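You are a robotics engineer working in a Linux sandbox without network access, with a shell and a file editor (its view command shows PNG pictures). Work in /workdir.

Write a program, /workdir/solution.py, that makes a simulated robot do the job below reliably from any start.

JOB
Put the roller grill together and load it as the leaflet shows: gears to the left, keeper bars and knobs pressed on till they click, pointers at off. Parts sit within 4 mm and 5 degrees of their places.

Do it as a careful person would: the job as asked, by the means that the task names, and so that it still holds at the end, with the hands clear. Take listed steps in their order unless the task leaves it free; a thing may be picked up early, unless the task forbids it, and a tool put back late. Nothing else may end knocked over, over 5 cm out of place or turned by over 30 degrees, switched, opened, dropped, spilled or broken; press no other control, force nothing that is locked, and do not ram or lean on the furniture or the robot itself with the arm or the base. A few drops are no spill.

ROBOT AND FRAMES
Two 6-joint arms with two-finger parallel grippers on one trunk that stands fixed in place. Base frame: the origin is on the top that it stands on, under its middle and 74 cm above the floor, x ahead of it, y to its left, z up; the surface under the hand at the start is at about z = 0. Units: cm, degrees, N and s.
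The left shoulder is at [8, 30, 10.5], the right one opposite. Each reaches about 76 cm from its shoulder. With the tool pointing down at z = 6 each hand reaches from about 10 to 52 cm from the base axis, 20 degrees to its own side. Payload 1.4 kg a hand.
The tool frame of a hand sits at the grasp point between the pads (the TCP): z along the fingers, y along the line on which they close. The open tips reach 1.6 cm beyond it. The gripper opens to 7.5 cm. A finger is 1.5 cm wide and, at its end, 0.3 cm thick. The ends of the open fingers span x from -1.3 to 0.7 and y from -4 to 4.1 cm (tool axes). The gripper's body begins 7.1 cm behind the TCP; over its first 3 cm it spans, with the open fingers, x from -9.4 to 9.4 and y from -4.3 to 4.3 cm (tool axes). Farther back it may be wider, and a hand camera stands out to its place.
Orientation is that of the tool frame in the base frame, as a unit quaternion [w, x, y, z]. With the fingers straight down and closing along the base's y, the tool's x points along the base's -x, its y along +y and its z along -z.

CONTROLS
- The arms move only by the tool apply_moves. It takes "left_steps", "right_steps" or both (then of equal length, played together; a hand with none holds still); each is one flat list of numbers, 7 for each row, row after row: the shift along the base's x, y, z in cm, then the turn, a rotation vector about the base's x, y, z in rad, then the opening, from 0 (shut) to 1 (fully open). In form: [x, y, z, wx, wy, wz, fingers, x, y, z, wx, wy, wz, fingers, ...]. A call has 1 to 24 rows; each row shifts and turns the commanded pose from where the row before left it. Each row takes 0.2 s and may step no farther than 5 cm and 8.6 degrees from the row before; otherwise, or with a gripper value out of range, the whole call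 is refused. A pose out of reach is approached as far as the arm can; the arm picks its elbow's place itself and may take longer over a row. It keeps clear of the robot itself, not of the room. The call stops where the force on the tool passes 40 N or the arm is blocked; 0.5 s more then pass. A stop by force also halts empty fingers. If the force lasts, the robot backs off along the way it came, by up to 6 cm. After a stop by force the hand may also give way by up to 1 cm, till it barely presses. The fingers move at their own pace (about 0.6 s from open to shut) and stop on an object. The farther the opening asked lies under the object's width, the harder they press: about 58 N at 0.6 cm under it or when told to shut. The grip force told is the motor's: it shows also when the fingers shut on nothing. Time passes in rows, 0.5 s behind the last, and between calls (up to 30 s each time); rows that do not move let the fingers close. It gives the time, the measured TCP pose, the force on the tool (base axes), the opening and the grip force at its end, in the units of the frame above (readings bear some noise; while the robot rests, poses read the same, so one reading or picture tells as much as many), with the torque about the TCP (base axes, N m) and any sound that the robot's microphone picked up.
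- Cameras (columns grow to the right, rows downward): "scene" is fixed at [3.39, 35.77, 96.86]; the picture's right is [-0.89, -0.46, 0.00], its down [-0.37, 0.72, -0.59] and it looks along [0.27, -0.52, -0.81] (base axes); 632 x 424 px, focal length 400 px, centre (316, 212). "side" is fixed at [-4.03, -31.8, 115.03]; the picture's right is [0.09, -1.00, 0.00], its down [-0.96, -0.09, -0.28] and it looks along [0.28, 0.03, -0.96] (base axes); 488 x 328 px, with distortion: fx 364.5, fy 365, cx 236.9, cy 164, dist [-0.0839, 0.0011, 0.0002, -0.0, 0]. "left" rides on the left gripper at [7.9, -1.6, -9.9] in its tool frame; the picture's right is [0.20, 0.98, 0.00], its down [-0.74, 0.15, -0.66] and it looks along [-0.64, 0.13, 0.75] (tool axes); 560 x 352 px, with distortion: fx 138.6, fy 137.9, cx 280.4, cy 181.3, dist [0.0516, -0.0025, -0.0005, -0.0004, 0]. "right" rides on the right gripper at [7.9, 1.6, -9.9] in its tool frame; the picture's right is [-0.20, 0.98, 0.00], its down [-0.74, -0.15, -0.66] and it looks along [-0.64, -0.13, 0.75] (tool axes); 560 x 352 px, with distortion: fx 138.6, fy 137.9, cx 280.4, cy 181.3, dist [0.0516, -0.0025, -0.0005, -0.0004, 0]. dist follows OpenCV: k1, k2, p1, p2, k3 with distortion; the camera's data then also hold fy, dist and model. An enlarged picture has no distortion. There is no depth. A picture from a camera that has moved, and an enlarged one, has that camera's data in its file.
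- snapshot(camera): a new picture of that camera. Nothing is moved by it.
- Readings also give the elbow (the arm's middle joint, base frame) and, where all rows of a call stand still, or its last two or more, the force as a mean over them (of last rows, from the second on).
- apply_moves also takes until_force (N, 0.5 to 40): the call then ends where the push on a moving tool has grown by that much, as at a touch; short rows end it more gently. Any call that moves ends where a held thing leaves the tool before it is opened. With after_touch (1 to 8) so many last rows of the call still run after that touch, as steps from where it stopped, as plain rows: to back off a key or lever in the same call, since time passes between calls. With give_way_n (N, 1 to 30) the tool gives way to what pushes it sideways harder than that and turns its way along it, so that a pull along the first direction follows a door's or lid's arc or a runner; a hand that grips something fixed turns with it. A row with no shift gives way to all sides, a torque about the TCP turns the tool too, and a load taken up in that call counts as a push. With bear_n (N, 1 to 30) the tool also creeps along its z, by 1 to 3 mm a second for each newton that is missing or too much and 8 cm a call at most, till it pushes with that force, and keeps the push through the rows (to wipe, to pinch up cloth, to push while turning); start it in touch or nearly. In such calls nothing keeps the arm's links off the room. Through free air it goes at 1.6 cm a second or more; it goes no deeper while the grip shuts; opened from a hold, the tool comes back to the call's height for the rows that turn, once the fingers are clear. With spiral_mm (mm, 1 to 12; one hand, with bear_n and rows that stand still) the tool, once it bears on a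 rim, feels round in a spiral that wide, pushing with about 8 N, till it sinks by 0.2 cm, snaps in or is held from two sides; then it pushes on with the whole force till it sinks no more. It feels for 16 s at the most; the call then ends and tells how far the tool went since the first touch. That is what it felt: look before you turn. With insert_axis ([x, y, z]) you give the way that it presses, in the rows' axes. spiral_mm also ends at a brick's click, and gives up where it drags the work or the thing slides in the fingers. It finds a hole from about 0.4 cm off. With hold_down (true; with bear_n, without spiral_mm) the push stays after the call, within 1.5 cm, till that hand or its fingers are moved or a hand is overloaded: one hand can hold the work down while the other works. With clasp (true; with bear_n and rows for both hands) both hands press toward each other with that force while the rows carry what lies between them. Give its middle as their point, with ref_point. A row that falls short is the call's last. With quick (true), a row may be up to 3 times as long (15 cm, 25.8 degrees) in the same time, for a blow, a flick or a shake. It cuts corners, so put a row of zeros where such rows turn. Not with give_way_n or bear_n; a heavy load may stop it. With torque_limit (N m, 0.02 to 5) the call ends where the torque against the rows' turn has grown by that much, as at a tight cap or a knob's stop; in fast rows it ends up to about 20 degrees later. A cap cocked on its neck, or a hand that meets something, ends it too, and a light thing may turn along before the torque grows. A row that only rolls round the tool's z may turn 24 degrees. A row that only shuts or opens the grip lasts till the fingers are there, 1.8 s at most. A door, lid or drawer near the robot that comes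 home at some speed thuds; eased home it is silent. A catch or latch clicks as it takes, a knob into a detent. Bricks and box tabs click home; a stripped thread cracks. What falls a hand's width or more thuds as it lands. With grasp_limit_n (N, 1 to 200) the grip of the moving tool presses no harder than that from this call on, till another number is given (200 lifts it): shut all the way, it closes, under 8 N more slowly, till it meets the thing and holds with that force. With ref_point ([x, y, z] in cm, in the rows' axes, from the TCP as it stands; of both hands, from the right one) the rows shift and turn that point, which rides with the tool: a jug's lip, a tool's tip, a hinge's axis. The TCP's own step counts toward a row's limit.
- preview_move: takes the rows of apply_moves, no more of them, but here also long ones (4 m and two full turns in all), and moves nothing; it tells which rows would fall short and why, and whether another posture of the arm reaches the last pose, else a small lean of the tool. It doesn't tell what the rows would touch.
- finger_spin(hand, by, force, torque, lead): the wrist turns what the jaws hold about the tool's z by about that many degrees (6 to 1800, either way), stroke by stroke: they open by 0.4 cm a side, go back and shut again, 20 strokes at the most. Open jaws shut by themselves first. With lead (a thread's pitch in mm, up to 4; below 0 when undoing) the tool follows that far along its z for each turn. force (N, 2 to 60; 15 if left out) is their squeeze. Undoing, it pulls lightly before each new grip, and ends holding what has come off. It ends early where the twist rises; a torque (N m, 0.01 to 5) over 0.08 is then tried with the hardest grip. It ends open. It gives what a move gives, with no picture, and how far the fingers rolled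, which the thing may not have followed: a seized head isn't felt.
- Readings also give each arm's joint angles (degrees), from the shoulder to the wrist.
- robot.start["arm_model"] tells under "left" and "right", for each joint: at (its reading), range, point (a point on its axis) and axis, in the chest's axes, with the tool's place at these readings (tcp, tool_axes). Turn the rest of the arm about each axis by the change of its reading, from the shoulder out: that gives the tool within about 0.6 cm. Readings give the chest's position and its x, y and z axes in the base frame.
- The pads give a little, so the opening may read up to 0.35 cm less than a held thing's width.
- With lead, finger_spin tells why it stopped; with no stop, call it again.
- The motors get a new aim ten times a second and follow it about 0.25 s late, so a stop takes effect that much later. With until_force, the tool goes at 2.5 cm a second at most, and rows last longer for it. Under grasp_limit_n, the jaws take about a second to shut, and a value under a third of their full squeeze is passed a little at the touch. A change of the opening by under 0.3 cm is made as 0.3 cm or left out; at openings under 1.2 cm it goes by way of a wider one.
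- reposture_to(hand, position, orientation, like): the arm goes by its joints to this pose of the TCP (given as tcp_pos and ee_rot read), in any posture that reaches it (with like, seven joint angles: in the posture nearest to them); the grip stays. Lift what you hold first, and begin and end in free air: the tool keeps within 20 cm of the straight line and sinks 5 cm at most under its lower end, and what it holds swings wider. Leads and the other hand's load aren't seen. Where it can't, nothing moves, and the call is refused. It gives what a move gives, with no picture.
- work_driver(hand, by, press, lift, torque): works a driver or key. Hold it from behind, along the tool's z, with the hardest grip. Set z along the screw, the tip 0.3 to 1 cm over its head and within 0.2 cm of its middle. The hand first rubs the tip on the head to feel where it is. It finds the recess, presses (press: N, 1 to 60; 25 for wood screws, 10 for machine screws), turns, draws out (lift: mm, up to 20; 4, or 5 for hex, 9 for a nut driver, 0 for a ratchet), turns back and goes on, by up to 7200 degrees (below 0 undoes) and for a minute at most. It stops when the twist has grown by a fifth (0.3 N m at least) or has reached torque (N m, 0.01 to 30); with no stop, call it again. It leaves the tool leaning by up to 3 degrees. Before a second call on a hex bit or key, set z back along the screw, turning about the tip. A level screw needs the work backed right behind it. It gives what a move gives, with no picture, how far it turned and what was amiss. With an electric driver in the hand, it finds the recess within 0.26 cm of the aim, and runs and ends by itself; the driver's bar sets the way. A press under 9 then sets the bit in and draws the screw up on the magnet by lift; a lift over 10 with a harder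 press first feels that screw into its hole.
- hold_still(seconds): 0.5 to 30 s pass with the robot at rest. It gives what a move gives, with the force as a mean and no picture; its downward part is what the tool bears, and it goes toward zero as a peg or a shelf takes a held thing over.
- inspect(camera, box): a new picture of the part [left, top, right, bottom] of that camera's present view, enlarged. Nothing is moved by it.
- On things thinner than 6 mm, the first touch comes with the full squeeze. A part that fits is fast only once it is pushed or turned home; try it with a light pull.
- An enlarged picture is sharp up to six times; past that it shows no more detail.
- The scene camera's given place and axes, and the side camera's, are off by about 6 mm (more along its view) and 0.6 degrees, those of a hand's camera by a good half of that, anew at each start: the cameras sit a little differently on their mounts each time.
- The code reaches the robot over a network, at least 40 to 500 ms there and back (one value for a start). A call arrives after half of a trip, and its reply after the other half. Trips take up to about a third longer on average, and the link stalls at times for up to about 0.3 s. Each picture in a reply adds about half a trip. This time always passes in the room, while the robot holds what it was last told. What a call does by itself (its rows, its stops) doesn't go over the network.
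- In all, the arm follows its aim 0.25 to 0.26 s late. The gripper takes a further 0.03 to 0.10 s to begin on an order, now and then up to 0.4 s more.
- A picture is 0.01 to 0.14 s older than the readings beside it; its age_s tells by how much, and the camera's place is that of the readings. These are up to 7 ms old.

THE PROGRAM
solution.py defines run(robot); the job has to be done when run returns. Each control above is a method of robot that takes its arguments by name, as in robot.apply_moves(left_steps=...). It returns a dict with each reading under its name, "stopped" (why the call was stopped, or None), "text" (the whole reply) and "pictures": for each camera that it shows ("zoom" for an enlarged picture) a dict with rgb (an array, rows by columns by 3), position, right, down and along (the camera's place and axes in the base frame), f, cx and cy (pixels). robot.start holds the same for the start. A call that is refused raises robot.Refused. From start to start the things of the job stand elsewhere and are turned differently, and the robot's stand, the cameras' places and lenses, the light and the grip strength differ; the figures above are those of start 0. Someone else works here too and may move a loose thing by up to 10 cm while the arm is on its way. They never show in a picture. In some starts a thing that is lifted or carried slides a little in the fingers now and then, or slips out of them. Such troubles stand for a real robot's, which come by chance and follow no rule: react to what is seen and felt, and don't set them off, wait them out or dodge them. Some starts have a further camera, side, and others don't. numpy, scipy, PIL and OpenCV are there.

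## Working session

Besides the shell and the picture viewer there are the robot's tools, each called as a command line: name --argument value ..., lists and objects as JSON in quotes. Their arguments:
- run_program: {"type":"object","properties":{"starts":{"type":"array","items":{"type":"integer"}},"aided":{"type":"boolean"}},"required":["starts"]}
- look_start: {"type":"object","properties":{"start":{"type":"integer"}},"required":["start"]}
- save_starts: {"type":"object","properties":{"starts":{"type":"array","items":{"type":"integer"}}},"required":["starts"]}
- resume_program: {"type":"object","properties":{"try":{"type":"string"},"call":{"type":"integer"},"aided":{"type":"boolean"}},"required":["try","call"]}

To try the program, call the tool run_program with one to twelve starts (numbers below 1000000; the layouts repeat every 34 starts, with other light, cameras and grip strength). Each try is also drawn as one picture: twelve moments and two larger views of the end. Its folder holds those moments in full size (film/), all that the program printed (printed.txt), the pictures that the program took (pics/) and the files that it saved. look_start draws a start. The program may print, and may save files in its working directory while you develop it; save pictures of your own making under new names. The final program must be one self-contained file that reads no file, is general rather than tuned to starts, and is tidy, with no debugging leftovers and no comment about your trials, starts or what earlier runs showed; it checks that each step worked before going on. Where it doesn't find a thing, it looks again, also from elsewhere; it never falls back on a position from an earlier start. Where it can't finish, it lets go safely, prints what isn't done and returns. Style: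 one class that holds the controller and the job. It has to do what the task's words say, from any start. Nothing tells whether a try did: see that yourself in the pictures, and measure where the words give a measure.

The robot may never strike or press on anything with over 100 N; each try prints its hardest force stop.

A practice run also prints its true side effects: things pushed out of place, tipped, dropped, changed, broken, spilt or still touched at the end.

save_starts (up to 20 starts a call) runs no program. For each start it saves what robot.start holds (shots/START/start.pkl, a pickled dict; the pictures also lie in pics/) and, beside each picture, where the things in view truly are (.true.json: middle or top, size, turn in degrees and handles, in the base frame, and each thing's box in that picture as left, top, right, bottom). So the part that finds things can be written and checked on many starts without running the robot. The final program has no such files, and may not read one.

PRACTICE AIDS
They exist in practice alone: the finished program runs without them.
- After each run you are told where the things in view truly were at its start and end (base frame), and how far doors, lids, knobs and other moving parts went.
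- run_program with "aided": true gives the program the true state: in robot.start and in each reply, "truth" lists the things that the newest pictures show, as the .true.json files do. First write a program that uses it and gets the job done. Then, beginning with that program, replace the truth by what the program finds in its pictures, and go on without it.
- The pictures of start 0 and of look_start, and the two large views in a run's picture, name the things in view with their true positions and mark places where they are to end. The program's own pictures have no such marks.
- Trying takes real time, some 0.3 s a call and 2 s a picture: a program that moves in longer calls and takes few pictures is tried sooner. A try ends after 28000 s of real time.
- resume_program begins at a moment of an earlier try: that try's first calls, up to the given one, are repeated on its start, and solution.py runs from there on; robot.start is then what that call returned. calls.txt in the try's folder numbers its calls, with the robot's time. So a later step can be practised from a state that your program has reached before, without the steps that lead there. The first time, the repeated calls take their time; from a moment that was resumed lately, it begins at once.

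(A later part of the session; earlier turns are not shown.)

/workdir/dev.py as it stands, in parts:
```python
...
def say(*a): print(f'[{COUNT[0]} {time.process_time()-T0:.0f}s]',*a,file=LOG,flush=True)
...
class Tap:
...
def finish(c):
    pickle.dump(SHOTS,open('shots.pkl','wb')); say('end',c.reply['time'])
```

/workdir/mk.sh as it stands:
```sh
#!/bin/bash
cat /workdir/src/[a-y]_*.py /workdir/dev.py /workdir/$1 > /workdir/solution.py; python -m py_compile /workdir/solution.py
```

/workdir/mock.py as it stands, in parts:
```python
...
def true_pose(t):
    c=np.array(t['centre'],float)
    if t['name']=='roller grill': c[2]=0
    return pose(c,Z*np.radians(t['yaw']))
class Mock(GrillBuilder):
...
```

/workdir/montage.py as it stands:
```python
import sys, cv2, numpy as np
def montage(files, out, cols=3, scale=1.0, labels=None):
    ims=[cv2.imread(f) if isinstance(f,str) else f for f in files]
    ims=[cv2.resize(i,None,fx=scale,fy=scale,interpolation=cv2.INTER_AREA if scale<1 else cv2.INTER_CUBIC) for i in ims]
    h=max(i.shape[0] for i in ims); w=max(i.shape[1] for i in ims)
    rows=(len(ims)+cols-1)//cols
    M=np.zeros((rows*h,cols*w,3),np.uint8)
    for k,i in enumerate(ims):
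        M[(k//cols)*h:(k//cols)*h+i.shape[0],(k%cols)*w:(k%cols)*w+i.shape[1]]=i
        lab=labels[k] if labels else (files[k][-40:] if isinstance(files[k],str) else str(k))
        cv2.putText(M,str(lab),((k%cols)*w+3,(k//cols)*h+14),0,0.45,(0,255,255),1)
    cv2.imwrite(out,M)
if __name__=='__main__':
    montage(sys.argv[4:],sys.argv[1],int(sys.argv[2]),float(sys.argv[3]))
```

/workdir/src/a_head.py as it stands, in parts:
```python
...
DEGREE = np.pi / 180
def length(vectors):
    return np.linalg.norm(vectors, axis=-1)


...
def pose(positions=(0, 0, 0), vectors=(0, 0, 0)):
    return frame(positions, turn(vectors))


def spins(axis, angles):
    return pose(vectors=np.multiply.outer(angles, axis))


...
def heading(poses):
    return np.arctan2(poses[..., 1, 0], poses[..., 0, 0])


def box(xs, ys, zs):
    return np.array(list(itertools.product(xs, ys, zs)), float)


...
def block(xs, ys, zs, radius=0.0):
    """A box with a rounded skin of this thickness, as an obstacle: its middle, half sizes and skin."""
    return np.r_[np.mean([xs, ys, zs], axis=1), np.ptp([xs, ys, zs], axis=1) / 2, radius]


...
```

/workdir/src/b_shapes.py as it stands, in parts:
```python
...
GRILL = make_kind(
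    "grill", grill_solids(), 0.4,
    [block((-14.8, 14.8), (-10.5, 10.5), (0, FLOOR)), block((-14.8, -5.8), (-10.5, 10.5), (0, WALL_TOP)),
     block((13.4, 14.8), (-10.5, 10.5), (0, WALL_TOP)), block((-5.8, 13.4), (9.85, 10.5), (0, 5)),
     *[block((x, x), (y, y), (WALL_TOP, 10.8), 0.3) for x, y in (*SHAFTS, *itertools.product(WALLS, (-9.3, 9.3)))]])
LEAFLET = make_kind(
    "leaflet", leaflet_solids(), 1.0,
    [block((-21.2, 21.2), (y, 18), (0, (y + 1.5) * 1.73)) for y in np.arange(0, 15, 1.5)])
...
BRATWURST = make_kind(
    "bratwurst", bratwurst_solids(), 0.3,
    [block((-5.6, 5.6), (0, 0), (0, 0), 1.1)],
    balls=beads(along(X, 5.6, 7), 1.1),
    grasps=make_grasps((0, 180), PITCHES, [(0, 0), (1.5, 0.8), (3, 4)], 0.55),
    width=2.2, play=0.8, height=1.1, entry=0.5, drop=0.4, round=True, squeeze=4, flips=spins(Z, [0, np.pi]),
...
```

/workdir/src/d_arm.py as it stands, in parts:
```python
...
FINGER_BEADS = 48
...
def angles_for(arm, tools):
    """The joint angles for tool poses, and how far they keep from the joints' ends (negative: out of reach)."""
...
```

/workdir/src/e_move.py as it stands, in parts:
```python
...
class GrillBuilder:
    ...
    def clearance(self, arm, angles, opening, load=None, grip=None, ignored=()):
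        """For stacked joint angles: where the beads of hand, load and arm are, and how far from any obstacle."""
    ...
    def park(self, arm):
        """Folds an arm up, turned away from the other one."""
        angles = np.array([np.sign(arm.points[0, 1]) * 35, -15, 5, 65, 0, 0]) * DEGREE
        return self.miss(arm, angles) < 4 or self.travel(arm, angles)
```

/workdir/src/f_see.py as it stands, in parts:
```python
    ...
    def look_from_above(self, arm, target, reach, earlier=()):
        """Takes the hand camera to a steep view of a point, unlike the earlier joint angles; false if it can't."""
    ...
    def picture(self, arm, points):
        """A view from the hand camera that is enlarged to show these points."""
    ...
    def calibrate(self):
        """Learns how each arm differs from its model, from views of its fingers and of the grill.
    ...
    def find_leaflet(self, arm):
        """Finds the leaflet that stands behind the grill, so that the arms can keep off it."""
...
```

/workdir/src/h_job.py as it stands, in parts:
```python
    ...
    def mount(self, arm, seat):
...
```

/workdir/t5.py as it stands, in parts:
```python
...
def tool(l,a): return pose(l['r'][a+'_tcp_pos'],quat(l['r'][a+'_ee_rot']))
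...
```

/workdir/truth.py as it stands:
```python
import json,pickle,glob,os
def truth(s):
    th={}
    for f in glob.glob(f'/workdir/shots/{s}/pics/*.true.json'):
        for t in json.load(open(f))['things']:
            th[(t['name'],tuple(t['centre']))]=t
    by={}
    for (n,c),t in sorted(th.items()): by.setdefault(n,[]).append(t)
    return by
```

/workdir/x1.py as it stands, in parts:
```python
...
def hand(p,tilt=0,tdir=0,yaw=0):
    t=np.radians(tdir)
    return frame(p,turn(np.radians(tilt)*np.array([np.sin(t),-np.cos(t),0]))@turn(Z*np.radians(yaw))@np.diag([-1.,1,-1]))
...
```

View /workdir/m.png

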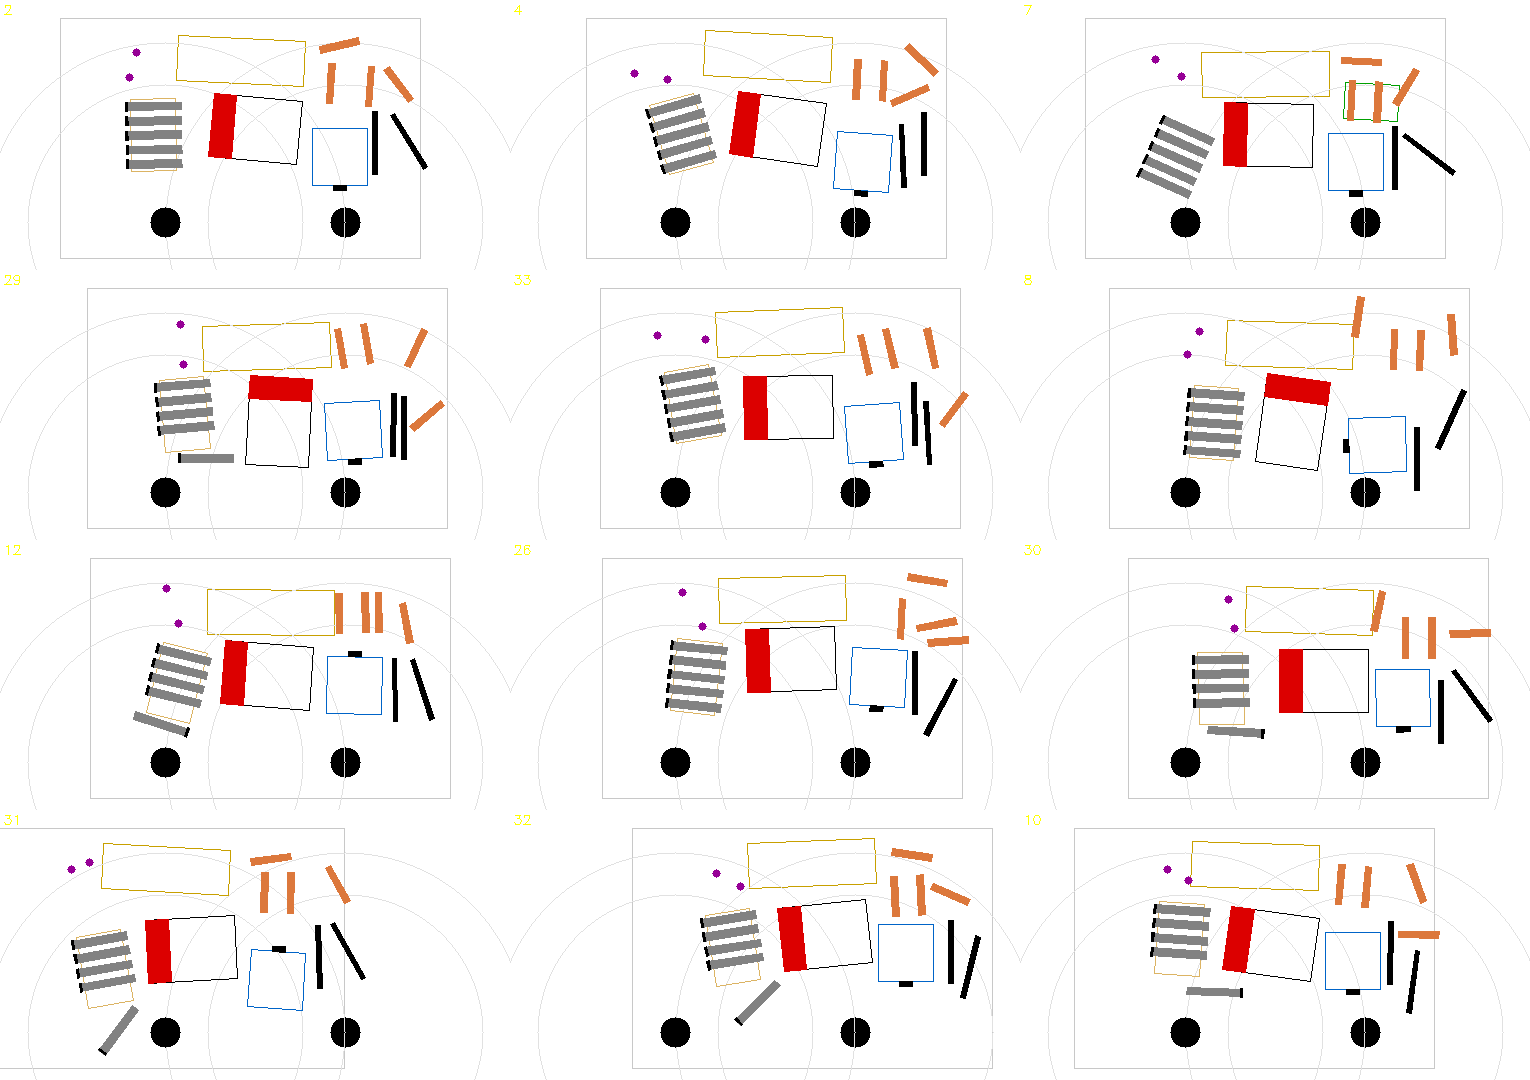

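```bash
cd /workdir && cat mock_a.txt mock_b.txt | grep -E "^(13|14|15|16|30|31|32|33) "; cat > t18.py <<'EOF'
import os; os.environ['OMP_NUM_THREADS']='1'
__name__='x'
exec(open('/workdir/mock.py').read())
c=Mock(26); arm=c.arms[1]
print(np.degrees(arm.limits), arm.points, arm.wrist, arm.tool[:3,3], arm.mount[:3,3])
for n,pt in ((26,(67,-54)),(31,(70,-2)),(32,(71,-18)),(8,(64,-28)),(12,(56,-28)),(30,(56,-35))):
    c=Mock(n); br=[t for t in c.things if t.kind is BRATWURST]; t=min(br,key=lambda t:length(t.pose[:2,3]-pt))
    c.things=[q for q in c.things if q.kind in (GRILL,LEAFLET)]
    print(n,t.pose[:3,3],np.degrees(heading(t.pose)),[round(length(t.pose[:2,3]-a.points[0,:2]),1) for a in c.arms])
    for skew in (0,15,30,45):
        best=[]
        for arm in c.arms:
          for roll in (0,10,20,30,40,50):
            G=[];I=[]
            for yaw,pitch,off,sr,ss in itertools.product((0,180),range(-50,55,5),(-4.5,-3,-1.5,0,1.5,3,4.5),(-1,1),(-1,1)):
                G.append(pose((off,0,0))@spins(X,sr*roll*DEGREE)@spins(Z,(yaw+ss*skew)*DEGREE)@pose((0,0,0.9),(np.pi-pitch*DEGREE)*Y)); I.append((yaw,pitch,off))
            tools=t.pose@np.array(G); q,sp=angles_for(arm,tools); ok=np.flatnonzero(sp>2*DEGREE)
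            if len(ok):
                gaps=c.clearance(arm,q[ok],3.2)[1]; body=gaps[:,FINGER_BEADS:].min(1); ok2=ok[body>0.7]
                if len(ok2):
                    k=min(ok2,key=lambda i:(abs(I[i][2]),abs(I[i][1]))); best.append((arm.name[0],roll,I[k],round(np.degrees(sp[k]),1))); 
                    if len([b for b in best if b[0]==arm.name[0]])>=2: break
        print('  skew',skew,best)
EOF
python t18.py
```

```text
13 dr: R1 | ro: R2 R2 L2 L1 L1 | ke: R1 R0 | kn: L1 L6>R0 | br: R1 R1 R1 R3 51s
14 dr: L2 | ro: L0 L1 L1 L1 L1 | ke: R4>L0 R5>L0 | kn: L2 L4 | br: L2 L4 R4 R3 45s
30 dr: R2 | ro: R1 R1 R1 R2 L1 | ke: R0 R0 | kn: L5>R1 L7>L1 | br: R1 R1 R2 FAIL[ 56. -34.] 52s
[[-148.  -88.  -62.  -88.  -88. -118.]
 [ 173.  118.   85.   88.   88.  118.]] [[  6.  -30.    6.4]
 [  8.  -30.   10.5]
 [  8.  -30.   36.9]
 [ 32.5 -30.   42.9]
 [ 39.9 -30.   46.9]
 [ 43.4 -30.   42.9]] [ 39.9 -30.   42.9] [ 56.5 -30.   38.5] [  7.9   1.6 -10. ]
26 [ 66.7 -54.    1.1] -99.0 [np.float64(103.6), np.float64(65.3)]
  skew 0 [('r', 30, (0, 30, 0), np.float64(3.2)), ('r', 40, (0, 0, 0), np.float64(14.3))]
  skew 15 [('r', 30, (180, 0, 0), np.float64(3.9)), ('r', 40, (0, 0, 0), np.float64(22.2))]
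  skew 30 [('r', 20, (0, 35, 0), np.float64(14.4)), ('r', 30, (0, 20, 0), np.float64(16.2))]
  skew 45 [('r', 20, (0, 30, 0), np.float64(15.5)), ('r', 30, (0, 15, 0), np.float64(5.3))]
31 [63.7 -5.2  1.1] 98.0 [np.float64(67.6), np.float64(62.8)]
  skew 0 [('l', 40, (180, 35, -3), np.float64(11.0)), ('l', 50, (180, 15, 0), np.float64(9.4)), ('r', 30, (180, 0, 0), np.float64(16.5)), ('r', 40, (0, 0, 0), np.float64(28.5))]
  skew 15 [('l', 40, (0, -10, 0), np.float64(6.3)), ('l', 50, (0, 0, 0), np.float64(10.9)), ('r', 20, (180, -10, 0), np.float64(3.3)), ('r', 30, (0, 0, 0), np.float64(6.3))]
  skew 30 [('l', 30, (180, 25, 1.5), np.float64(5.7)), ('l', 40, (0, -5, 3), np.float64(3.5)), ('r', 10, (0, 35, -3), np.float64(3.9)), ('r', 20, (0, 25, 0), np.float64(14.1))]
  skew 45 [('l', 10, (180, 35, 4.5), np.float64(2.5)), ('l', 30, (180, 20, 4.5), np.float64(10.5)), ('r', 0, (0, 45, 0), np.float64(12.7)), ('r', 10, (0, 35, 0), np.float64(17.4))]
32 [ 65.2 -48.9   1.1] -99.0 [np.float64(98.6), np.float64(62.1)]
  skew 0 [('r', 30, (180, 0, 0), np.float64(23.3)), ('r', 40, (180, 0, 0), np.float64(23.6))]
  skew 15 [('r', 20, (180, -10, 1.5), np.float64(7.0)), ('r', 30, (0, 0, 0), np.float64(20.8))]
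  skew 30 [('r', 20, (0, -15, 0), np.float64(4.4)), ('r', 30, (0, 0, 0), np.float64(10.7))]
  skew 45 [('r', 0, (0, 45, 4.5), np.float64(7.4)), ('r', 10, (0, 35, 4.5), np.float64(14.2))]
8 [ 64.4 -27.5   1.1] -8.0 [np.float64(82.0), np.float64(58.5)]
  skew 0 [('r', 40, (0, 20, -1.5), np.float64(8.7)), ('r', 50, (0, 25, 0), np.float64(21.3))]
  skew 15 [('r', 30, (0, 25, 0), np.float64(11.2)), ('r', 40, (0, 25, 0), np.float64(17.4))]
  skew 30 [('r', 30, (0, 25, 0), np.float64(7.4)), ('r', 40, (0, 25, 0), np.float64(14.6))]
  skew 45 []
12 [ 55.7 -27.9   2.1] 1.0 [np.float64(76.3), np.float64(49.7)]
  skew 0 [('r', 0, (0, 50, -4.5), np.float64(52.0)), ('r', 10, (0, 45, -4.5), np.float64(57.4))]
  skew 15 [('r', 0, (0, 45, -4.5), np.float64(58.9)), ('r', 10, (0, 45, -4.5), np.float64(58.5))]
  skew 30 [('r', 0, (0, 45, -4.5), np.float64(63.0)), ('r', 10, (0, 45, -3), np.float64(54.3))]
  skew 45 [('r', 0, (0, 50, -3), np.float64(50.1)), ('r', 10, (0, 40, -4.5), np.float64(47.6))]
30 [ 56.4 -34.2   1.1] 168.0 [np.float64(81.6), np.float64(50.6)]
  skew 0 [('r', 30, (180, 10, 0), np.float64(12.1)), ('r', 40, (180, 10, 0), np.float64(12.6))]
  skew 15 [('r', 20, (180, 20, -4.5), np.float64(8.9)), ('r', 30, (180, 10, 0), np.float64(12.0))]
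  skew 30 [('r', 20, (180, 35, -3), np.float64(51.2)), ('r', 30, (180, 10, 0), np.float64(12.0))]
  skew 45 [('r', 20, (180, 5, 1.5), np.float64(11.1)), ('r', 30, (180, 10, 0), np.float64(12.0))]
```

```bash
cd /workdir
cat > x7.py <<'EOF'
class Exp(Dev):
    def spot_grill(self,view):
        return [true_pose(t) for t in self.robot.truth if t['name']=='roller grill'][0]@pose((1,-1,0),Z*0.04)
def run(robot):
    c=Exp(Tap(robot))
    try:
        say(list(robot.start.keys()))
        c.grill=Record(kind=GRILL,pose=c.spot_grill(None),seat=None); c.things.append(c.grill)
        c.park(c.arms[0]); c.park(c.arms[1]); c.tag='first'
        for arm in c.arms:
            c.look_from_above(arm,np.array([35,0,8.]),40); c.picture(arm,box((15,55),(-38,38),[8])); c.park(arm)
        say(list(c.reply.keys())); c.tag='cal'
        c.calibrate(); c.tag='leaf'
        mid=c.find_leaflet(c.arms[1]); c.unseen=[block((0,75),(-200,200),(0,5))]
        c.tag='survey'
        for arm,ts in ((c.arms[1],[(36,-25),(58,-28),(58,-46),(36,-46),(14,-45),(14,-25)]),(c.arms[0],[(12,0),(14,25),(14,45),(36,45),(36,25),(58,33)])):
            c.park(c.arms[arm is c.arms[0]])
            for x,y in ts:
                t=np.array([x,mid+y,0.]); ok=c.look_from_above(arm,t,40)
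                c.picture(arm,t+box((-20,20),(-20,20),[0])); SHOTS[-1].update(target=t,grill=c.grill.pose,leaflet=c.things[1].pose,arms=[dict(a.__dict__) for a in c.arms]); say('survey',t,ok,(arm.hand@arm.mount)[:3,3]-t)
    except Exception: say(traceback.format_exc())
    finally: finish(c)
EOF
./mk.sh x7.py; cat /tmp/bash_jobs.1000/9fa5cf4722b2/stdout | grep -E "^(15|16|31|32|33) "
```

```text
15 dr: R1 | ro: R1 R1 R1 R1 R1 | ke: R0 R0 | kn: L2 L6>R0 | br: R2 R1 R2 R3 48s
16 dr: R2 | ro: L1 L1 L1 L1 L4 | ke: R1 R0 | kn: L3 L2 | br: R2 R1 R1 R2 54s
31 dr: R6>L1 | ro: L0 L1 L1 L1 L1 | ke: R4>L0 R1 | kn: L9>L0 FAIL[63. 55.] | br: L3 R3 R3 FAIL[64. -5.] 50s
32 dr: R1 | ro: R0 R1 R1 R3 L5>R0 | ke: R0 R0 | kn: L2 L6>R0 | br: R2 R2 R5 FAIL[ 65. -49.] 69s
33 dr: FAIL[ 25. -36.] | ro: L2 L1 L1 L1 L1 | ke: R1 R0 | kn: L2 L9>L0 | br: R1 R1 R1 R2 26s
```

run_program --starts '[102,104,106,109,110,112,114,116,119,123,128,131]' --aided true

```text
start 102: the program ran to its end; ended at 153 s after 73 calls; force stops 0; side effects: none; picture: runs/022_start102/film.png
truly, at the start (base frame, cm): roller grill middle [33.8, -18.8, 5.6], turned -89.0 degrees; drip pan middle [32.6, -47.3, 1.2], turned -86.0 degrees; steel roller middle [14.6, 8.5, 2.7], turned -78.0 degrees; steel roller middle [19.3, 9.5, 2.7], turned -78.0 degrees; steel roller middle [23.9, 10.6, 2.7], turned -78.0 degrees; steel roller middle [28.6, 11.6, 2.7], turned -78.0 degrees; steel roller middle [33.3, 12.6, 2.7], turned -78.0 degrees; bratwurst middle [57.6, -45.5, 2.1], turned 13.0 degrees; bratwurst middle [61.0, -57.0, 1.7], turned 120.0 degrees; bratwurst middle [33.0, -74.8, 1.1], turned -20.0 degrees; bratwurst middle [54.2, -69.1, 1.1], turned 164.0 degrees; keeper bar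 middle [32.7, -60.9, 0.7], turned -88.0 degrees; dial knob middle [47.7, 14.5, 1.0], turned -149.0 degrees; keeper bar middle [31.1, -66.6, 0.7], turned -91.0 degrees; dial knob middle [55.9, 18.4, 1.0], turned -140.0 degrees; roller rest middle [23.9, 10.6, 1.4], turned -78.0 degrees
truly, at the end (base frame, cm): roller grill middle [33.8, -18.8, 5.6], turned -89.0 degrees; drip pan middle [32.6, -47.3, 1.2], turned -86.0 degrees; steel roller middle [14.6, 8.5, 2.7], turned -78.0 degrees; steel roller middle [19.3, 9.5, 2.7], turned -78.0 degrees; steel roller middle [23.9, 10.6, 2.7], turned -78.0 degrees; steel roller middle [28.6, 11.6, 2.7], turned -78.0 degrees; steel roller middle [33.3, 12.6, 2.7], turned -78.0 degrees; bratwurst middle [57.6, -45.5, 2.1], turned 13.0 degrees; bratwurst middle [61.0, -57.0, 1.7], turned 120.0 degrees; bratwurst middle [33.0, -74.8, 1.1], turned -20.0 degrees; bratwurst middle [54.2, -69.1, 1.1], turned 164.0 degrees; keeper bar middle [32.7, -60.9, 0.7], turned -88.0 degrees; dial knob middle [47.7, 14.5, 1.0], turned -149.0 degrees; keeper bar middle [31.1, -66.6, 0.7], turned -91.0 degrees; dial knob middle [55.9, 18.4, 1.0], turned -140.0 degrees; roller rest middle [23.9, 10.6, 1.4], turned -78.0 degrees

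start 104: the program ran to its end; ended at 151 s after 70 calls; force stops 0; side effects: none; picture: runs/022_start104/film.png
truly, at the start (base frame, cm): roller grill middle [37.1, 0.0, 5.6], turned -95.0 degrees; drip pan middle [27.0, -28.1, 1.2], turned -90.0 degrees; steel roller middle [25.5, 33.8, 2.7], turned -89.0 degrees; steel roller middle [30.3, 33.8, 2.7], turned -89.0 degrees; steel roller middle [35.1, 33.9, 2.7], turned -89.0 degrees; steel roller middle [39.9, 33.9, 2.7], turned -89.0 degrees; steel roller middle [44.7, 34.0, 2.7], turned -89.0 degrees; bratwurst middle [52.4, -25.1, 2.1], turned -4.0 degrees; bratwurst middle [65.0, -28.0, 1.1], turned -77.0 degrees; bratwurst middle [52.1, -47.8, 1.1], turned -142.0 degrees; bratwurst middle [51.4, -38.2, 2.1], turned -4.0 degrees; keeper bar middle [32.5, -39.8, 0.7], turned -90.0 degrees; dial knob middle [54.4, 42.0, 1.0], turned -93.0 degrees; keeper bar middle [33.1, -51.1, 0.7], turned -58.0 degrees; dial knob middle [62.8, 39.5, 1.0], turned -157.0 degrees; roller rest middle [35.1, 33.9, 1.4], turned -89.0 degrees
truly, at the end (base frame, cm): roller grill middle [37.1, 0.0, 5.6], turned -95.0 degrees; drip pan middle [27.0, -28.1, 1.2], turned -90.0 degrees; steel roller middle [25.5, 33.8, 2.7], turned -89.0 degrees; steel roller middle [30.3, 33.8, 2.7], turned -89.0 degrees; steel roller middle [35.1, 33.9, 2.7], turned -89.0 degrees; steel roller middle [39.9, 33.9, 2.7], turned -89.0 degrees; steel roller middle [44.7, 34.0, 2.7], turned -89.0 degrees; bratwurst middle [52.4, -25.1, 2.1], turned -4.0 degrees; bratwurst middle [65.0, -28.0, 1.1], turned -77.0 degrees; bratwurst middle [52.1, -47.8, 1.1], turned -142.0 degrees; bratwurst middle [51.4, -38.2, 2.1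], turned -4.0 degrees; keeper bar middle [32.5, -39.8, 0.7], turned -90.0 degrees; dial knob middle [54.4, 42.0, 1.0], turned -93.0 degrees; keeper bar middle [33.1, -51.1, 0.7], turned -58.0 degrees; dial knob middle [62.8, 39.5, 1.0], turned -157.0 degrees; roller rest middle [35.1, 33.9, 1.4], turned -89.0 degrees

start 106: the program ran to its end; ended at 166 s after 71 calls; force stops 0; side effects: none; picture: runs/022_start106/film.png
truly, at the start (base frame, cm): roller grill middle [37.2, -4.1, 5.6], turned -98.0 degrees; drip pan middle [25.2, -32.5, 1.2], turned -94.0 degrees; steel roller middle [26.2, 25.5, 2.7], turned -74.0 degrees; steel roller middle [30.9, 26.8, 2.7], turned -74.0 degrees; steel roller middle [35.5, 28.0, 2.7], turned -74.0 degrees; steel roller middle [40.1, 29.3, 2.7], turned -74.0 degrees; steel roller middle [44.7, 30.6, 2.7], turned -74.0 degrees; bratwurst middle [53.7, -30.5, 2.1], turned -3.0 degrees; bratwurst middle [60.2, -52.0, 1.1], turned 47.0 degrees; bratwurst middle [53.2, -39.3, 2.1], turned -3.0 degrees; bratwurst middle [48.3, -48.1, 1.5], turned 113.0 degrees; keeper bar middle [28.2, -45.7, 0.7], turned -88.0 degrees; dial knob middle [53.8, 32.8, 1.0], turned -141.0 degrees; keeper bar middle [32.1, -52.7, 0.7], turned -90.0 degrees; dial knob middle [55.6, 43.7, 1.0], turned 45.0 degrees; roller rest middle [35.5, 28.0, 1.4], turned -74.0 degrees
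truly, at the end (base frame, cm): roller grill middle [37.2, -4.1, 5.6], turned -98.0 degrees; drip pan middle [25.2, -32.5, 1.2], turned -94.0 degrees; steel roller middle [26.2, 25.5, 2.7], turned -74.0 degrees; steel roller middle [30.9, 26.8, 2.7], turned -74.0 degrees; steel roller middle [35.5, 28.0, 2.7], turned -74.0 degrees; steel roller middle [40.1, 29.3, 2.7], turned -74.0 degrees; steel roller middle [44.7, 30.6, 2.7], turned -74.0 degrees; bratwurst middle [53.7, -30.5, 2.1], turned -3.0 degrees; bratwurst middle [60.2, -52.0, 1.1], turned 47.0 degrees; bratwurst middle [53.2, -39.3, 2.1], turned -3.0 degrees; bratwurst middle [48.3, -48.1, 1.5], turned 113.0 degrees; keeper bar middle [28.2, -45.7, 0.7], turned -88.0 degrees; dial knob middle [53.8, 32.8, 1.0], turned -141.0 degrees; keeper bar middle [32.1, -52.7, 0.7], turned -90.0 degrees; dial knob middle [55.6, 43.7, 1.0], turned 45.0 degrees; roller rest middle [35.5, 28.0, 1.4], turned -74.0 degrees

start 109: the program ran to its end; ended at 162 s after 70 calls; force stops 0; side effects: none; picture: runs/022_start109/film.png
truly, at the start (base frame, cm): roller grill middle [35.2, 2.3, 5.6], turned -91.0 degrees; drip pan middle [25.2, -26.8, 1.2], turned -90.0 degrees; steel roller middle [19.0, 37.1, 2.7], turned -114.0 degrees; steel roller middle [23.4, 35.2, 2.7], turned -114.0 degrees; steel roller middle [27.8, 33.3, 2.7], turned -114.0 degrees; steel roller middle [32.2, 31.3, 2.7], turned -114.0 degrees; steel roller middle [36.6, 29.4, 2.7], turned -114.0 degrees; bratwurst middle [46.6, -25.3, 2.1], turned -3.0 degrees; bratwurst middle [51.1, -43.5, 1.4], turned -31.0 degrees; bratwurst middle [46.1, -34.1, 2.1], turned -3.0 degrees; bratwurst middle [59.7, -28.6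, 1.1], turned -93.0 degrees; keeper bar middle [27.5, -39.8, 0.7], turned -90.0 degrees; dial knob middle [54.5, 31.4, 1.0], turned -99.0 degrees; keeper bar middle [28.7, -51.1, 0.7], turned 142.0 degrees; dial knob middle [60.4, 39.9, 1.0], turned 69.0 degrees; sausage board middle [46.2, -31.9, 1.1], turned -3.0 degrees
truly, at the end (base frame, cm): roller grill middle [35.2, 2.3, 5.6], turned -91.0 degrees; drip pan middle [25.2, -26.8, 1.2], turned -90.0 degrees; steel roller middle [19.0, 37.1, 2.7], turned -114.0 degrees; steel roller middle [23.4, 35.2, 2.7], turned -114.0 degrees; steel roller middle [27.8, 33.3, 2.7], turned -114.0 degrees; steel roller middle [32.2, 31.3, 2.7], turned -114.0 degrees; steel roller middle [36.6, 29.4, 2.7], turned -114.0 degrees; bratwurst middle [46.6, -25.3, 2.1], turned -3.0 degrees; bratwurst middle [51.1, -43.5, 1.4], turned -31.0 degrees; bratwurst middle [46.1, -34.1, 2.1], turned -3.0 degrees; bratwurst middle [59.7, -28.6, 1.1], turned -93.0 degrees; keeper bar middle [27.5, -39.8, 0.7], turned -90.0 degrees; dial knob middle [54.5, 31.4, 1.0], turned -99.0 degrees; keeper bar middle [28.7, -51.1, 0.7], turned 142.0 degrees; dial knob middle [60.4, 39.9, 1.0], turned 69.0 degrees; leaflet middle [57.5, 5.5, 13.3], turned -89.0 degrees

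start 110: the program ran to its end; ended at 161 s after 71 calls; force stops 0; side effects: none; picture: runs/022_start110/film.png
truly, at the start (base frame, cm): roller grill middle [29.4, -5.8, 5.6], turned 172.0 degrees; drip pan middle [21.9, -33.1, 1.2], turned -178.0 degrees; steel roller middle [19.5, 21.2, 2.7], turned -94.0 degrees; steel roller middle [24.3, 20.8, 2.7], turned -94.0 degrees; steel roller middle [29.1, 20.5, 2.7], turned -94.0 degrees; steel roller middle [33.9, 20.2, 2.7], turned -94.0 degrees; steel roller middle [38.6, 19.8, 2.7], turned -94.0 degrees; bratwurst middle [64.4, -27.5, 1.1], turned -8.0 degrees; bratwurst middle [53.7, -39.5, 2.1], turned -2.0 degrees; bratwurst middle [58.6, -59.0, 1.1], turned -175.0 degrees; bratwurst middle [53.4, -48.3, 2.1], turned -2.0 degrees; keeper bar middle [17.3, -47.2, 0.7], turned 90.0 degrees; dial knob middle [52.1, 29.4, 1.0], turned 39.0 degrees; keeper bar middle [30.3, -58.5, 0.7], turned -114.0 degrees; dial knob middle [59.7, 25.4, 1.0], turned 81.0 degrees; roller rest middle [29.1, 20.5, 1.4], turned -94.0 degrees
truly, at the end (base frame, cm): roller grill middle [29.4, -5.8, 5.6], turned 172.0 degrees; drip pan middle [21.9, -33.1, 1.2], turned -178.0 degrees; steel roller middle [19.5, 21.2, 2.7], turned -94.0 degrees; steel roller middle [24.3, 20.8, 2.7], turned -94.0 degrees; steel roller middle [29.1, 20.5, 2.7], turned -94.0 degrees; steel roller middle [33.9, 20.2, 2.7], turned -94.0 degrees; steel roller middle [38.6, 19.8, 2.7], turned -94.0 degrees; bratwurst middle [64.4, -27.5, 1.1], turned -8.0 degrees; bratwurst middle [53.7, -39.5, 2.1], turned -2.0 degrees; bratwurst middle [58.6, -59.0, 1.1], turned -175.0 degrees; bratwurst middle [53.4, -48.3, 2.1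], turned -2.0 degrees; keeper bar middle [17.3, -47.2, 0.7], turned 90.0 degrees; dial knob middle [52.1, 29.4, 1.0], turned 39.0 degrees; keeper bar middle [30.3, -58.5, 0.7], turned -114.0 degrees; dial knob middle [59.7, 25.4, 1.0], turned 81.0 degrees; roller rest middle [29.1, 20.5, 1.4], turned -94.0 degrees

start 112: the program ran to its end; ended at 130 s after 67 calls; force stops 0; side effects: none; picture: runs/022_start112/film.png
truly, at the start (base frame, cm): roller grill middle [35.5, 1.4, 5.6], turned -98.0 degrees; drip pan middle [29.0, -25.8, 1.2], turned -90.0 degrees; steel roller middle [19.5, 20.2, 1.4], turned 88.0 degrees; steel roller middle [32.3, 32.3, 2.7], turned -94.0 degrees; steel roller middle [37.1, 32.0, 2.7], turned -94.0 degrees; steel roller middle [41.9, 31.6, 2.7], turned -94.0 degrees; steel roller middle [46.6, 31.2, 2.7], turned -94.0 degrees; bratwurst middle [55.3, -21.6, 2.1], turned -5.0 degrees; bratwurst middle [38.6, -47.8, 1.1], turned -91.0 degrees; bratwurst middle [54.4, -30.4, 2.1], turned -5.0 degrees; bratwurst middle [55.8, -47.1, 1.1], turned -160.0 degrees; keeper bar middle [32.4, -38.4, 0.7], turned -91.0 degrees; dial knob middle [56.7, 29.0, 1.0], turned 92.0 degrees; keeper bar middle [22.8, -45.9, 0.7], turned 82.0 degrees; dial knob middle [60.4, 36.0, 1.0], turned -179.0 degrees; roller rest middle [37.1, 32.0, 1.4], turned -94.0 degrees
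truly, at the end (base frame, cm): roller grill middle [35.5, 1.4, 5.6], turned -98.0 degrees; drip pan middle [29.0, -25.8, 1.2], turned -90.0 degrees; steel roller middle [19.5, 20.2, 1.4], turned 88.0 degrees; steel roller middle [32.3, 32.3, 2.7], turned -94.0 degrees; steel roller middle [37.1, 32.0, 2.7], turned -94.0 degrees; steel roller middle [41.9, 31.6, 2.7], turned -94.0 degrees; steel roller middle [46.6, 31.2, 2.7], turned -94.0 degrees; bratwurst middle [55.3, -21.6, 2.1], turned -5.0 degrees; bratwurst middle [38.6, -47.8, 1.1], turned -91.0 degrees; bratwurst middle [54.4, -30.4, 2.1], turned -5.0 degrees; bratwurst middle [55.8, -47.1, 1.1], turned -160.0 degrees; keeper bar middle [32.4, -38.4, 0.7], turned -91.0 degrees; dial knob middle [56.7, 29.0, 1.0], turned 92.0 degrees; keeper bar middle [22.8, -45.9, 0.7], turned 82.0 degrees; dial knob middle [60.4, 36.0, 1.0], turned -179.0 degrees; roller rest middle [37.1, 32.0, 1.4], turned -94.0 degrees

start 114: the program ran to its end; ended at 137 s after 68 calls; force stops 0; side effects: none; picture: runs/022_start114/film.png
truly, at the start (base frame, cm): roller grill middle [35.0, -3.9, 5.6], turned -94.0 degrees; drip pan middle [32.7, -33.1, 1.2], turned 89.0 degrees; steel roller middle [18.8, 31.4, 1.4], turned 72.0 degrees; steel roller middle [27.8, 27.4, 2.7], turned -104.0 degrees; steel roller middle [32.4, 26.3, 2.7], turned -104.0 degrees; steel roller middle [37.1, 25.2, 2.7], turned -104.0 degrees; steel roller middle [41.8, 24.0, 2.7], turned -104.0 degrees; bratwurst middle [55.7, -27.9, 2.1], turned 1.0 degrees; bratwurst middle [52.4, -50.3, 1.1], turned 11.0 degrees; bratwurst middle [55.9, -36.7, 2.1], turned 1.0 degrees; bratwurst middle [56.0, -41.1, 2.1],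 turned 1.0 degrees; keeper bar middle [30.1, -46.5, 0.7], turned -89.0 degrees; dial knob middle [52.4, 25.8, 1.0], turned 159.0 degrees; keeper bar middle [30.3, -55.6, 0.7], turned -72.0 degrees; dial knob middle [64.0, 29.6, 1.0], turned 35.0 degrees; roller rest middle [32.4, 26.3, 1.4], turned -104.0 degrees
truly, at the end (base frame, cm): roller grill middle [35.0, -3.9, 5.6], turned -94.0 degrees; drip pan middle [32.7, -33.1, 1.2], turned 89.0 degrees; steel roller middle [18.8, 31.4, 1.4], turned 72.0 degrees; steel roller middle [27.8, 27.4, 2.7], turned -104.0 degrees; steel roller middle [32.4, 26.3, 2.7], turned -104.0 degrees; steel roller middle [37.1, 25.2, 2.7], turned -104.0 degrees; steel roller middle [41.8, 24.0, 2.7], turned -104.0 degrees; bratwurst middle [55.7, -27.9, 2.1], turned 1.0 degrees; bratwurst middle [52.4, -50.3, 1.1], turned 11.0 degrees; bratwurst middle [55.9, -36.7, 2.1], turned 1.0 degrees; bratwurst middle [56.0, -41.1, 2.1], turned 1.0 degrees; keeper bar middle [30.1, -46.5, 0.7], turned -89.0 degrees; dial knob middle [52.4, 25.8, 1.0], turned 159.0 degrees; keeper bar middle [30.3, -55.6, 0.7], turned -72.0 degrees; dial knob middle [64.0, 29.6, 1.0], turned 35.0 degrees; roller rest middle [32.4, 26.3, 1.4], turned -104.0 degrees

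start 116: the program ran to its end; ended at 161 s after 75 calls; force stops 0; side effects: none; picture: runs/022_start116/film.png
truly, at the start (base frame, cm): roller grill middle [38.4, 22.6, 5.6], turned -91.0 degrees; drip pan middle [19.6, -6.1, 1.2], turned 89.0 degrees; steel roller middle [18.8, 46.1, 1.4], turned -113.0 degrees; steel roller middle [31.4, 53.5, 2.7], turned -94.0 degrees; steel roller middle [36.2, 53.2, 2.7], turned -94.0 degrees; steel roller middle [41.0, 52.8, 2.7], turned -94.0 degrees; steel roller middle [45.8, 52.5, 2.7], turned -94.0 degrees; bratwurst middle [37.8, -2.4, 1.1], turned 75.0 degrees; bratwurst middle [52.5, -8.3, 2.1], turned 0.0 degrees; bratwurst middle [33.1, -25.5, 1.1], turned 164.0 degrees; bratwurst middle [54.7, -24.6, 1.1], turned 160.0 degrees; keeper bar middle [32.5, -19.8, 0.7], turned -90.0 degrees; dial knob middle [56.9, 47.6, 1.0], turned 150.0 degrees; keeper bar middle [25.4, -35.0, 0.7], turned 102.0 degrees; dial knob middle [61.3, 54.8, 1.0], turned -56.0 degrees; roller rest middle [36.2, 53.2, 1.4], turned -94.0 degrees
truly, at the end (base frame, cm): roller grill middle [38.4, 22.6, 5.6], turned -91.0 degrees; drip pan middle [19.6, -6.1, 1.2], turned 89.0 degrees; steel roller middle [18.8, 46.1, 1.4], turned -113.0 degrees; steel roller middle [31.4, 53.5, 2.7], turned -94.0 degrees; steel roller middle [36.2, 53.2, 2.7], turned -94.0 degrees; steel roller middle [41.0, 52.8, 2.7], turned -94.0 degrees; steel roller middle [45.8, 52.5, 2.7], turned -94.0 degrees; bratwurst middle [37.8, -2.4, 1.1], turned 75.0 degrees; bratwurst middle [52.5, -8.3, 2.1], turned 0.0 degrees; bratwurst middle [33.1, -25.5, 1.1], turned 164.0 degrees; bratwurst middle [54.7, -24.6, 1.1], turned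 160.0 degrees; keeper bar middle [32.5, -19.8, 0.7], turned -90.0 degrees; dial knob middle [56.9, 47.6, 1.0], turned 150.0 degrees; keeper bar middle [25.4, -35.0, 0.7], turned 102.0 degrees; dial knob middle [61.3, 54.8, 1.0], turned -56.0 degrees; leaflet middle [62.3, 21.8, 13.3], turned -86.0 degrees

start 119: the program ran to its end; ended at 164 s after 72 calls; force stops 0; side effects: none; picture: runs/022_start119/film.png
truly, at the start (base frame, cm): roller grill middle [34.5, 0.0, 5.6], turned -88.0 degrees; drip pan middle [29.5, -27.1, 1.2], turned -90.0 degrees; steel roller middle [20.1, 31.2, 1.4], turned 77.0 degrees; steel roller middle [32.3, 33.5, 2.7], turned -86.0 degrees; steel roller middle [37.1, 33.9, 2.7], turned -86.0 degrees; steel roller middle [41.9, 34.2, 2.7], turned -86.0 degrees; steel roller middle [46.7, 34.6, 2.7], turned -86.0 degrees; bratwurst middle [55.1, -22.1, 2.1], turned 0.0 degrees; bratwurst middle [61.6, -44.4, 1.1], turned -135.0 degrees; bratwurst middle [55.1, -30.9, 2.1], turned 0.0 degrees; bratwurst middle [38.9, -53.2, 1.1], turned 148.0 degrees; keeper bar middle [31.9, -39.8, 0.7], turned -96.0 degrees; dial knob middle [53.7, 30.3, 1.0], turned 52.0 degrees; keeper bar middle [32.5, -44.4, 0.7], turned -90.0 degrees; dial knob middle [55.9, 44.6, 1.0], turned -39.0 degrees; roller rest middle [37.1, 33.9, 1.4], turned -86.0 degrees
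truly, at the end (base frame, cm): roller grill middle [34.5, 0.0, 5.6], turned -88.0 degrees; drip pan middle [29.5, -27.1, 1.2], turned -90.0 degrees; steel roller middle [20.1, 31.2, 1.4], turned 77.0 degrees; steel roller middle [32.3, 33.5, 2.7], turned -86.0 degrees; steel roller middle [37.1, 33.9, 2.7], turned -86.0 degrees; steel roller middle [41.9, 34.2, 2.7], turned -86.0 degrees; steel roller middle [46.7, 34.6, 2.7], turned -86.0 degrees; bratwurst middle [55.1, -22.1, 2.1], turned 0.0 degrees; bratwurst middle [61.6, -44.4, 1.1], turned -135.0 degrees; bratwurst middle [55.1, -30.9, 2.1], turned 0.0 degrees; bratwurst middle [38.9, -53.2, 1.1], turned 148.0 degrees; keeper bar middle [31.9, -39.8, 0.7], turned -96.0 degrees; dial knob middle [53.7, 30.3, 1.0], turned 52.0 degrees; keeper bar middle [32.5, -44.4, 0.7], turned -90.0 degrees; dial knob middle [55.9, 44.6, 1.0], turned -39.0 degrees; roller rest middle [37.1, 33.9, 1.4], turned -86.0 degrees

start 123: the program ran to its end; ended at 146 s after 72 calls; force stops 0; side effects: none; picture: runs/022_start123/film.png
truly, at the start (base frame, cm): roller grill middle [37.9, -7.6, 5.6], turned -92.0 degrees; drip pan middle [30.9, -36.5, 1.2], turned 89.0 degrees; steel roller middle [16.9, 17.4, 1.4], turned -91.0 degrees; steel roller middle [22.7, 18.4, 1.4], turned -85.0 degrees; steel roller middle [36.7, 23.0, 2.7], turned -91.0 degrees; steel roller middle [41.5, 22.9, 2.7], turned -91.0 degrees; steel roller middle [46.3, 22.8, 2.7], turned -91.0 degrees; bratwurst middle [52.5, -33.9, 2.1], turned 0.0 degrees; bratwurst middle [36.1, -62.9, 1.1], turned -125.0 degrees; bratwurst middle [52.5, -42.7, 2.1], turned 0.0 degrees; bratwurst middle [57.3, -56.7, 1.1], turned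 180.0 degrees; keeper bar middle [30.9, -49.6, 0.7], turned -92.0 degrees; dial knob middle [60.2, 21.0, 1.0], turned -107.0 degrees; keeper bar middle [28.7, -54.1, 0.7], turned -91.0 degrees; dial knob middle [56.5, 26.8, 1.0], turned -77.0 degrees; roller rest middle [36.7, 23.0, 1.4], turned -91.0 degrees
truly, at the end (base frame, cm): roller grill middle [37.9, -7.6, 5.6], turned -92.0 degrees; drip pan middle [30.9, -36.5, 1.2], turned 89.0 degrees; steel roller middle [16.9, 17.4, 1.4], turned -91.0 degrees; steel roller middle [22.7, 18.4, 1.4], turned -85.0 degrees; steel roller middle [36.7, 23.0, 2.7], turned -91.0 degrees; steel roller middle [41.5, 22.9, 2.7], turned -91.0 degrees; steel roller middle [46.3, 22.8, 2.7], turned -91.0 degrees; bratwurst middle [52.5, -33.9, 2.1], turned 0.0 degrees; bratwurst middle [36.1, -62.9, 1.1], turned -125.0 degrees; bratwurst middle [52.5, -42.7, 2.1], turned 0.0 degrees; bratwurst middle [57.3, -56.7, 1.1], turned 180.0 degrees; keeper bar middle [30.9, -49.6, 0.7], turned -92.0 degrees; dial knob middle [60.2, 21.0, 1.0], turned -107.0 degrees; keeper bar middle [28.7, -54.1, 0.7], turned -91.0 degrees; dial knob middle [56.5, 26.8, 1.0], turned -77.0 degrees; roller rest middle [36.7, 23.0, 1.4], turned -91.0 degrees

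start 128: the program ran to its end; ended at 163 s after 72 calls; force stops 0; side effects: none; picture: runs/022_start128/film.png
truly, at the start (base frame, cm): roller grill middle [40.2, -8.5, 5.6], turned -88.0 degrees; drip pan middle [33.4, -37.5, 1.2], turned -93.0 degrees; steel roller middle [25.0, 24.0, 2.7], turned -96.0 degrees; steel roller middle [29.8, 23.5, 2.7], turned -96.0 degrees; steel roller middle [34.5, 23.1, 2.7], turned -96.0 degrees; steel roller middle [39.3, 22.6, 2.7], turned -96.0 degrees; steel roller middle [44.1, 22.2, 2.7], turned -96.0 degrees; bratwurst middle [66.7, -54.0, 1.1], turned -99.0 degrees; bratwurst middle [46.3, -60.9, 1.1], turned -86.0 degrees; bratwurst middle [53.8, -45.3, 2.1], turned -3.0 degrees; bratwurst middle [51.9, -57.1, 1.4], turned -79.0 degrees; keeper bar middle [32.5, -49.8, 0.7], turned -90.0 degrees; dial knob middle [51.3, 21.0, 1.0], turned -138.0 degrees; keeper bar middle [24.4, -58.4, 0.7], turned 62.0 degrees; dial knob middle [62.6, 27.7, 1.0], turned -152.0 degrees; roller rest middle [34.5, 23.1, 1.4], turned -96.0 degrees
truly, at the end (base frame, cm): roller grill middle [40.2, -8.5, 5.6], turned -88.0 degrees; drip pan middle [33.4, -37.5, 1.2], turned -93.0 degrees; steel roller middle [25.0, 24.0, 2.7], turned -96.0 degrees; steel roller middle [29.8, 23.5, 2.7], turned -96.0 degrees; steel roller middle [34.5, 23.1, 2.7], turned -96.0 degrees; steel roller middle [39.3, 22.6, 2.7], turned -96.0 degrees; steel roller middle [44.1, 22.2, 2.7], turned -96.0 degrees; bratwurst middle [66.7, -54.0, 1.1], turned -99.0 degrees; bratwurst middle [46.3, -60.9, 1.1], turned -86.0 degrees; bratwurst middle [53.8, -45.3, 2.1], turned -3.0 degrees; bratwurst middle [51.9, -57.1,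 1.4], turned -79.0 degrees; keeper bar middle [32.5, -49.8, 0.7], turned -90.0 degrees; dial knob middle [51.3, 21.0, 1.0], turned -138.0 degrees; keeper bar middle [24.4, -58.4, 0.7], turned 62.0 degrees; dial knob middle [62.6, 27.7, 1.0], turned -152.0 degrees; roller rest middle [34.5, 23.1, 1.4], turned -96.0 degrees

start 131: the program ran to its end; ended at 132 s after 67 calls; force stops 0; side effects: none; picture: runs/022_start131/film.png
truly, at the start (base frame, cm): roller grill middle [29.6, -7.9, 5.6], turned 177.0 degrees; drip pan middle [25.7, -32.6, 1.2], turned -87.0 degrees; steel roller middle [17.4, 16.5, 1.4], turned -90.0 degrees; steel roller middle [27.4, 23.2, 2.7], turned -85.0 degrees; steel roller middle [32.1, 23.6, 2.7], turned -85.0 degrees; steel roller middle [36.9, 24.0, 2.7], turned -85.0 degrees; steel roller middle [41.7, 24.4, 2.7], turned -85.0 degrees; bratwurst middle [54.0, -28.5, 2.1], turned 10.0 degrees; bratwurst middle [54.1, -53.5, 1.1], turned 156.0 degrees; bratwurst middle [55.6, -37.1, 2.1], turned 10.0 degrees; bratwurst middle [31.5, -57.2, 1.1], turned 131.0 degrees; keeper bar middle [28.5, -45.9, 0.7], turned -91.0 degrees; dial knob middle [48.5, 24.1, 1.0], turned -109.0 degrees; keeper bar middle [27.5, -49.4, 0.7], turned -90.0 degrees; dial knob middle [62.0, 25.1, 1.0], turned -21.0 degrees; roller rest middle [32.1, 23.6, 1.4], turned -85.0 degrees
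truly, at the end (base frame, cm): roller grill middle [29.6, -7.9, 5.6], turned 177.0 degrees; drip pan middle [25.7, -32.6, 1.2], turned -87.0 degrees; steel roller middle [17.4, 16.5, 1.4], turned -90.0 degrees; steel roller middle [27.4, 23.2, 2.7], turned -85.0 degrees; steel roller middle [32.1, 23.6, 2.7], turned -85.0 degrees; steel roller middle [36.9, 24.0, 2.7], turned -85.0 degrees; steel roller middle [41.7, 24.4, 2.7], turned -85.0 degrees; bratwurst middle [54.0, -28.5, 2.1], turned 10.0 degrees; bratwurst middle [54.1, -53.5, 1.1], turned 156.0 degrees; bratwurst middle [55.6, -37.1, 2.1], turned 10.0 degrees; bratwurst middle [31.5, -57.2, 1.1], turned 131.0 degrees; keeper bar middle [28.5, -45.9, 0.7], turned -91.0 degrees; dial knob middle [48.5, 24.1, 1.0], turned -109.0 degrees; keeper bar middle [27.5, -49.4, 0.7], turned -90.0 degrees; dial knob middle [62.0, 25.1, 1.0], turned -21.0 degrees; roller rest middle [32.1, 23.6, 1.4], turned -85.0 degrees
```

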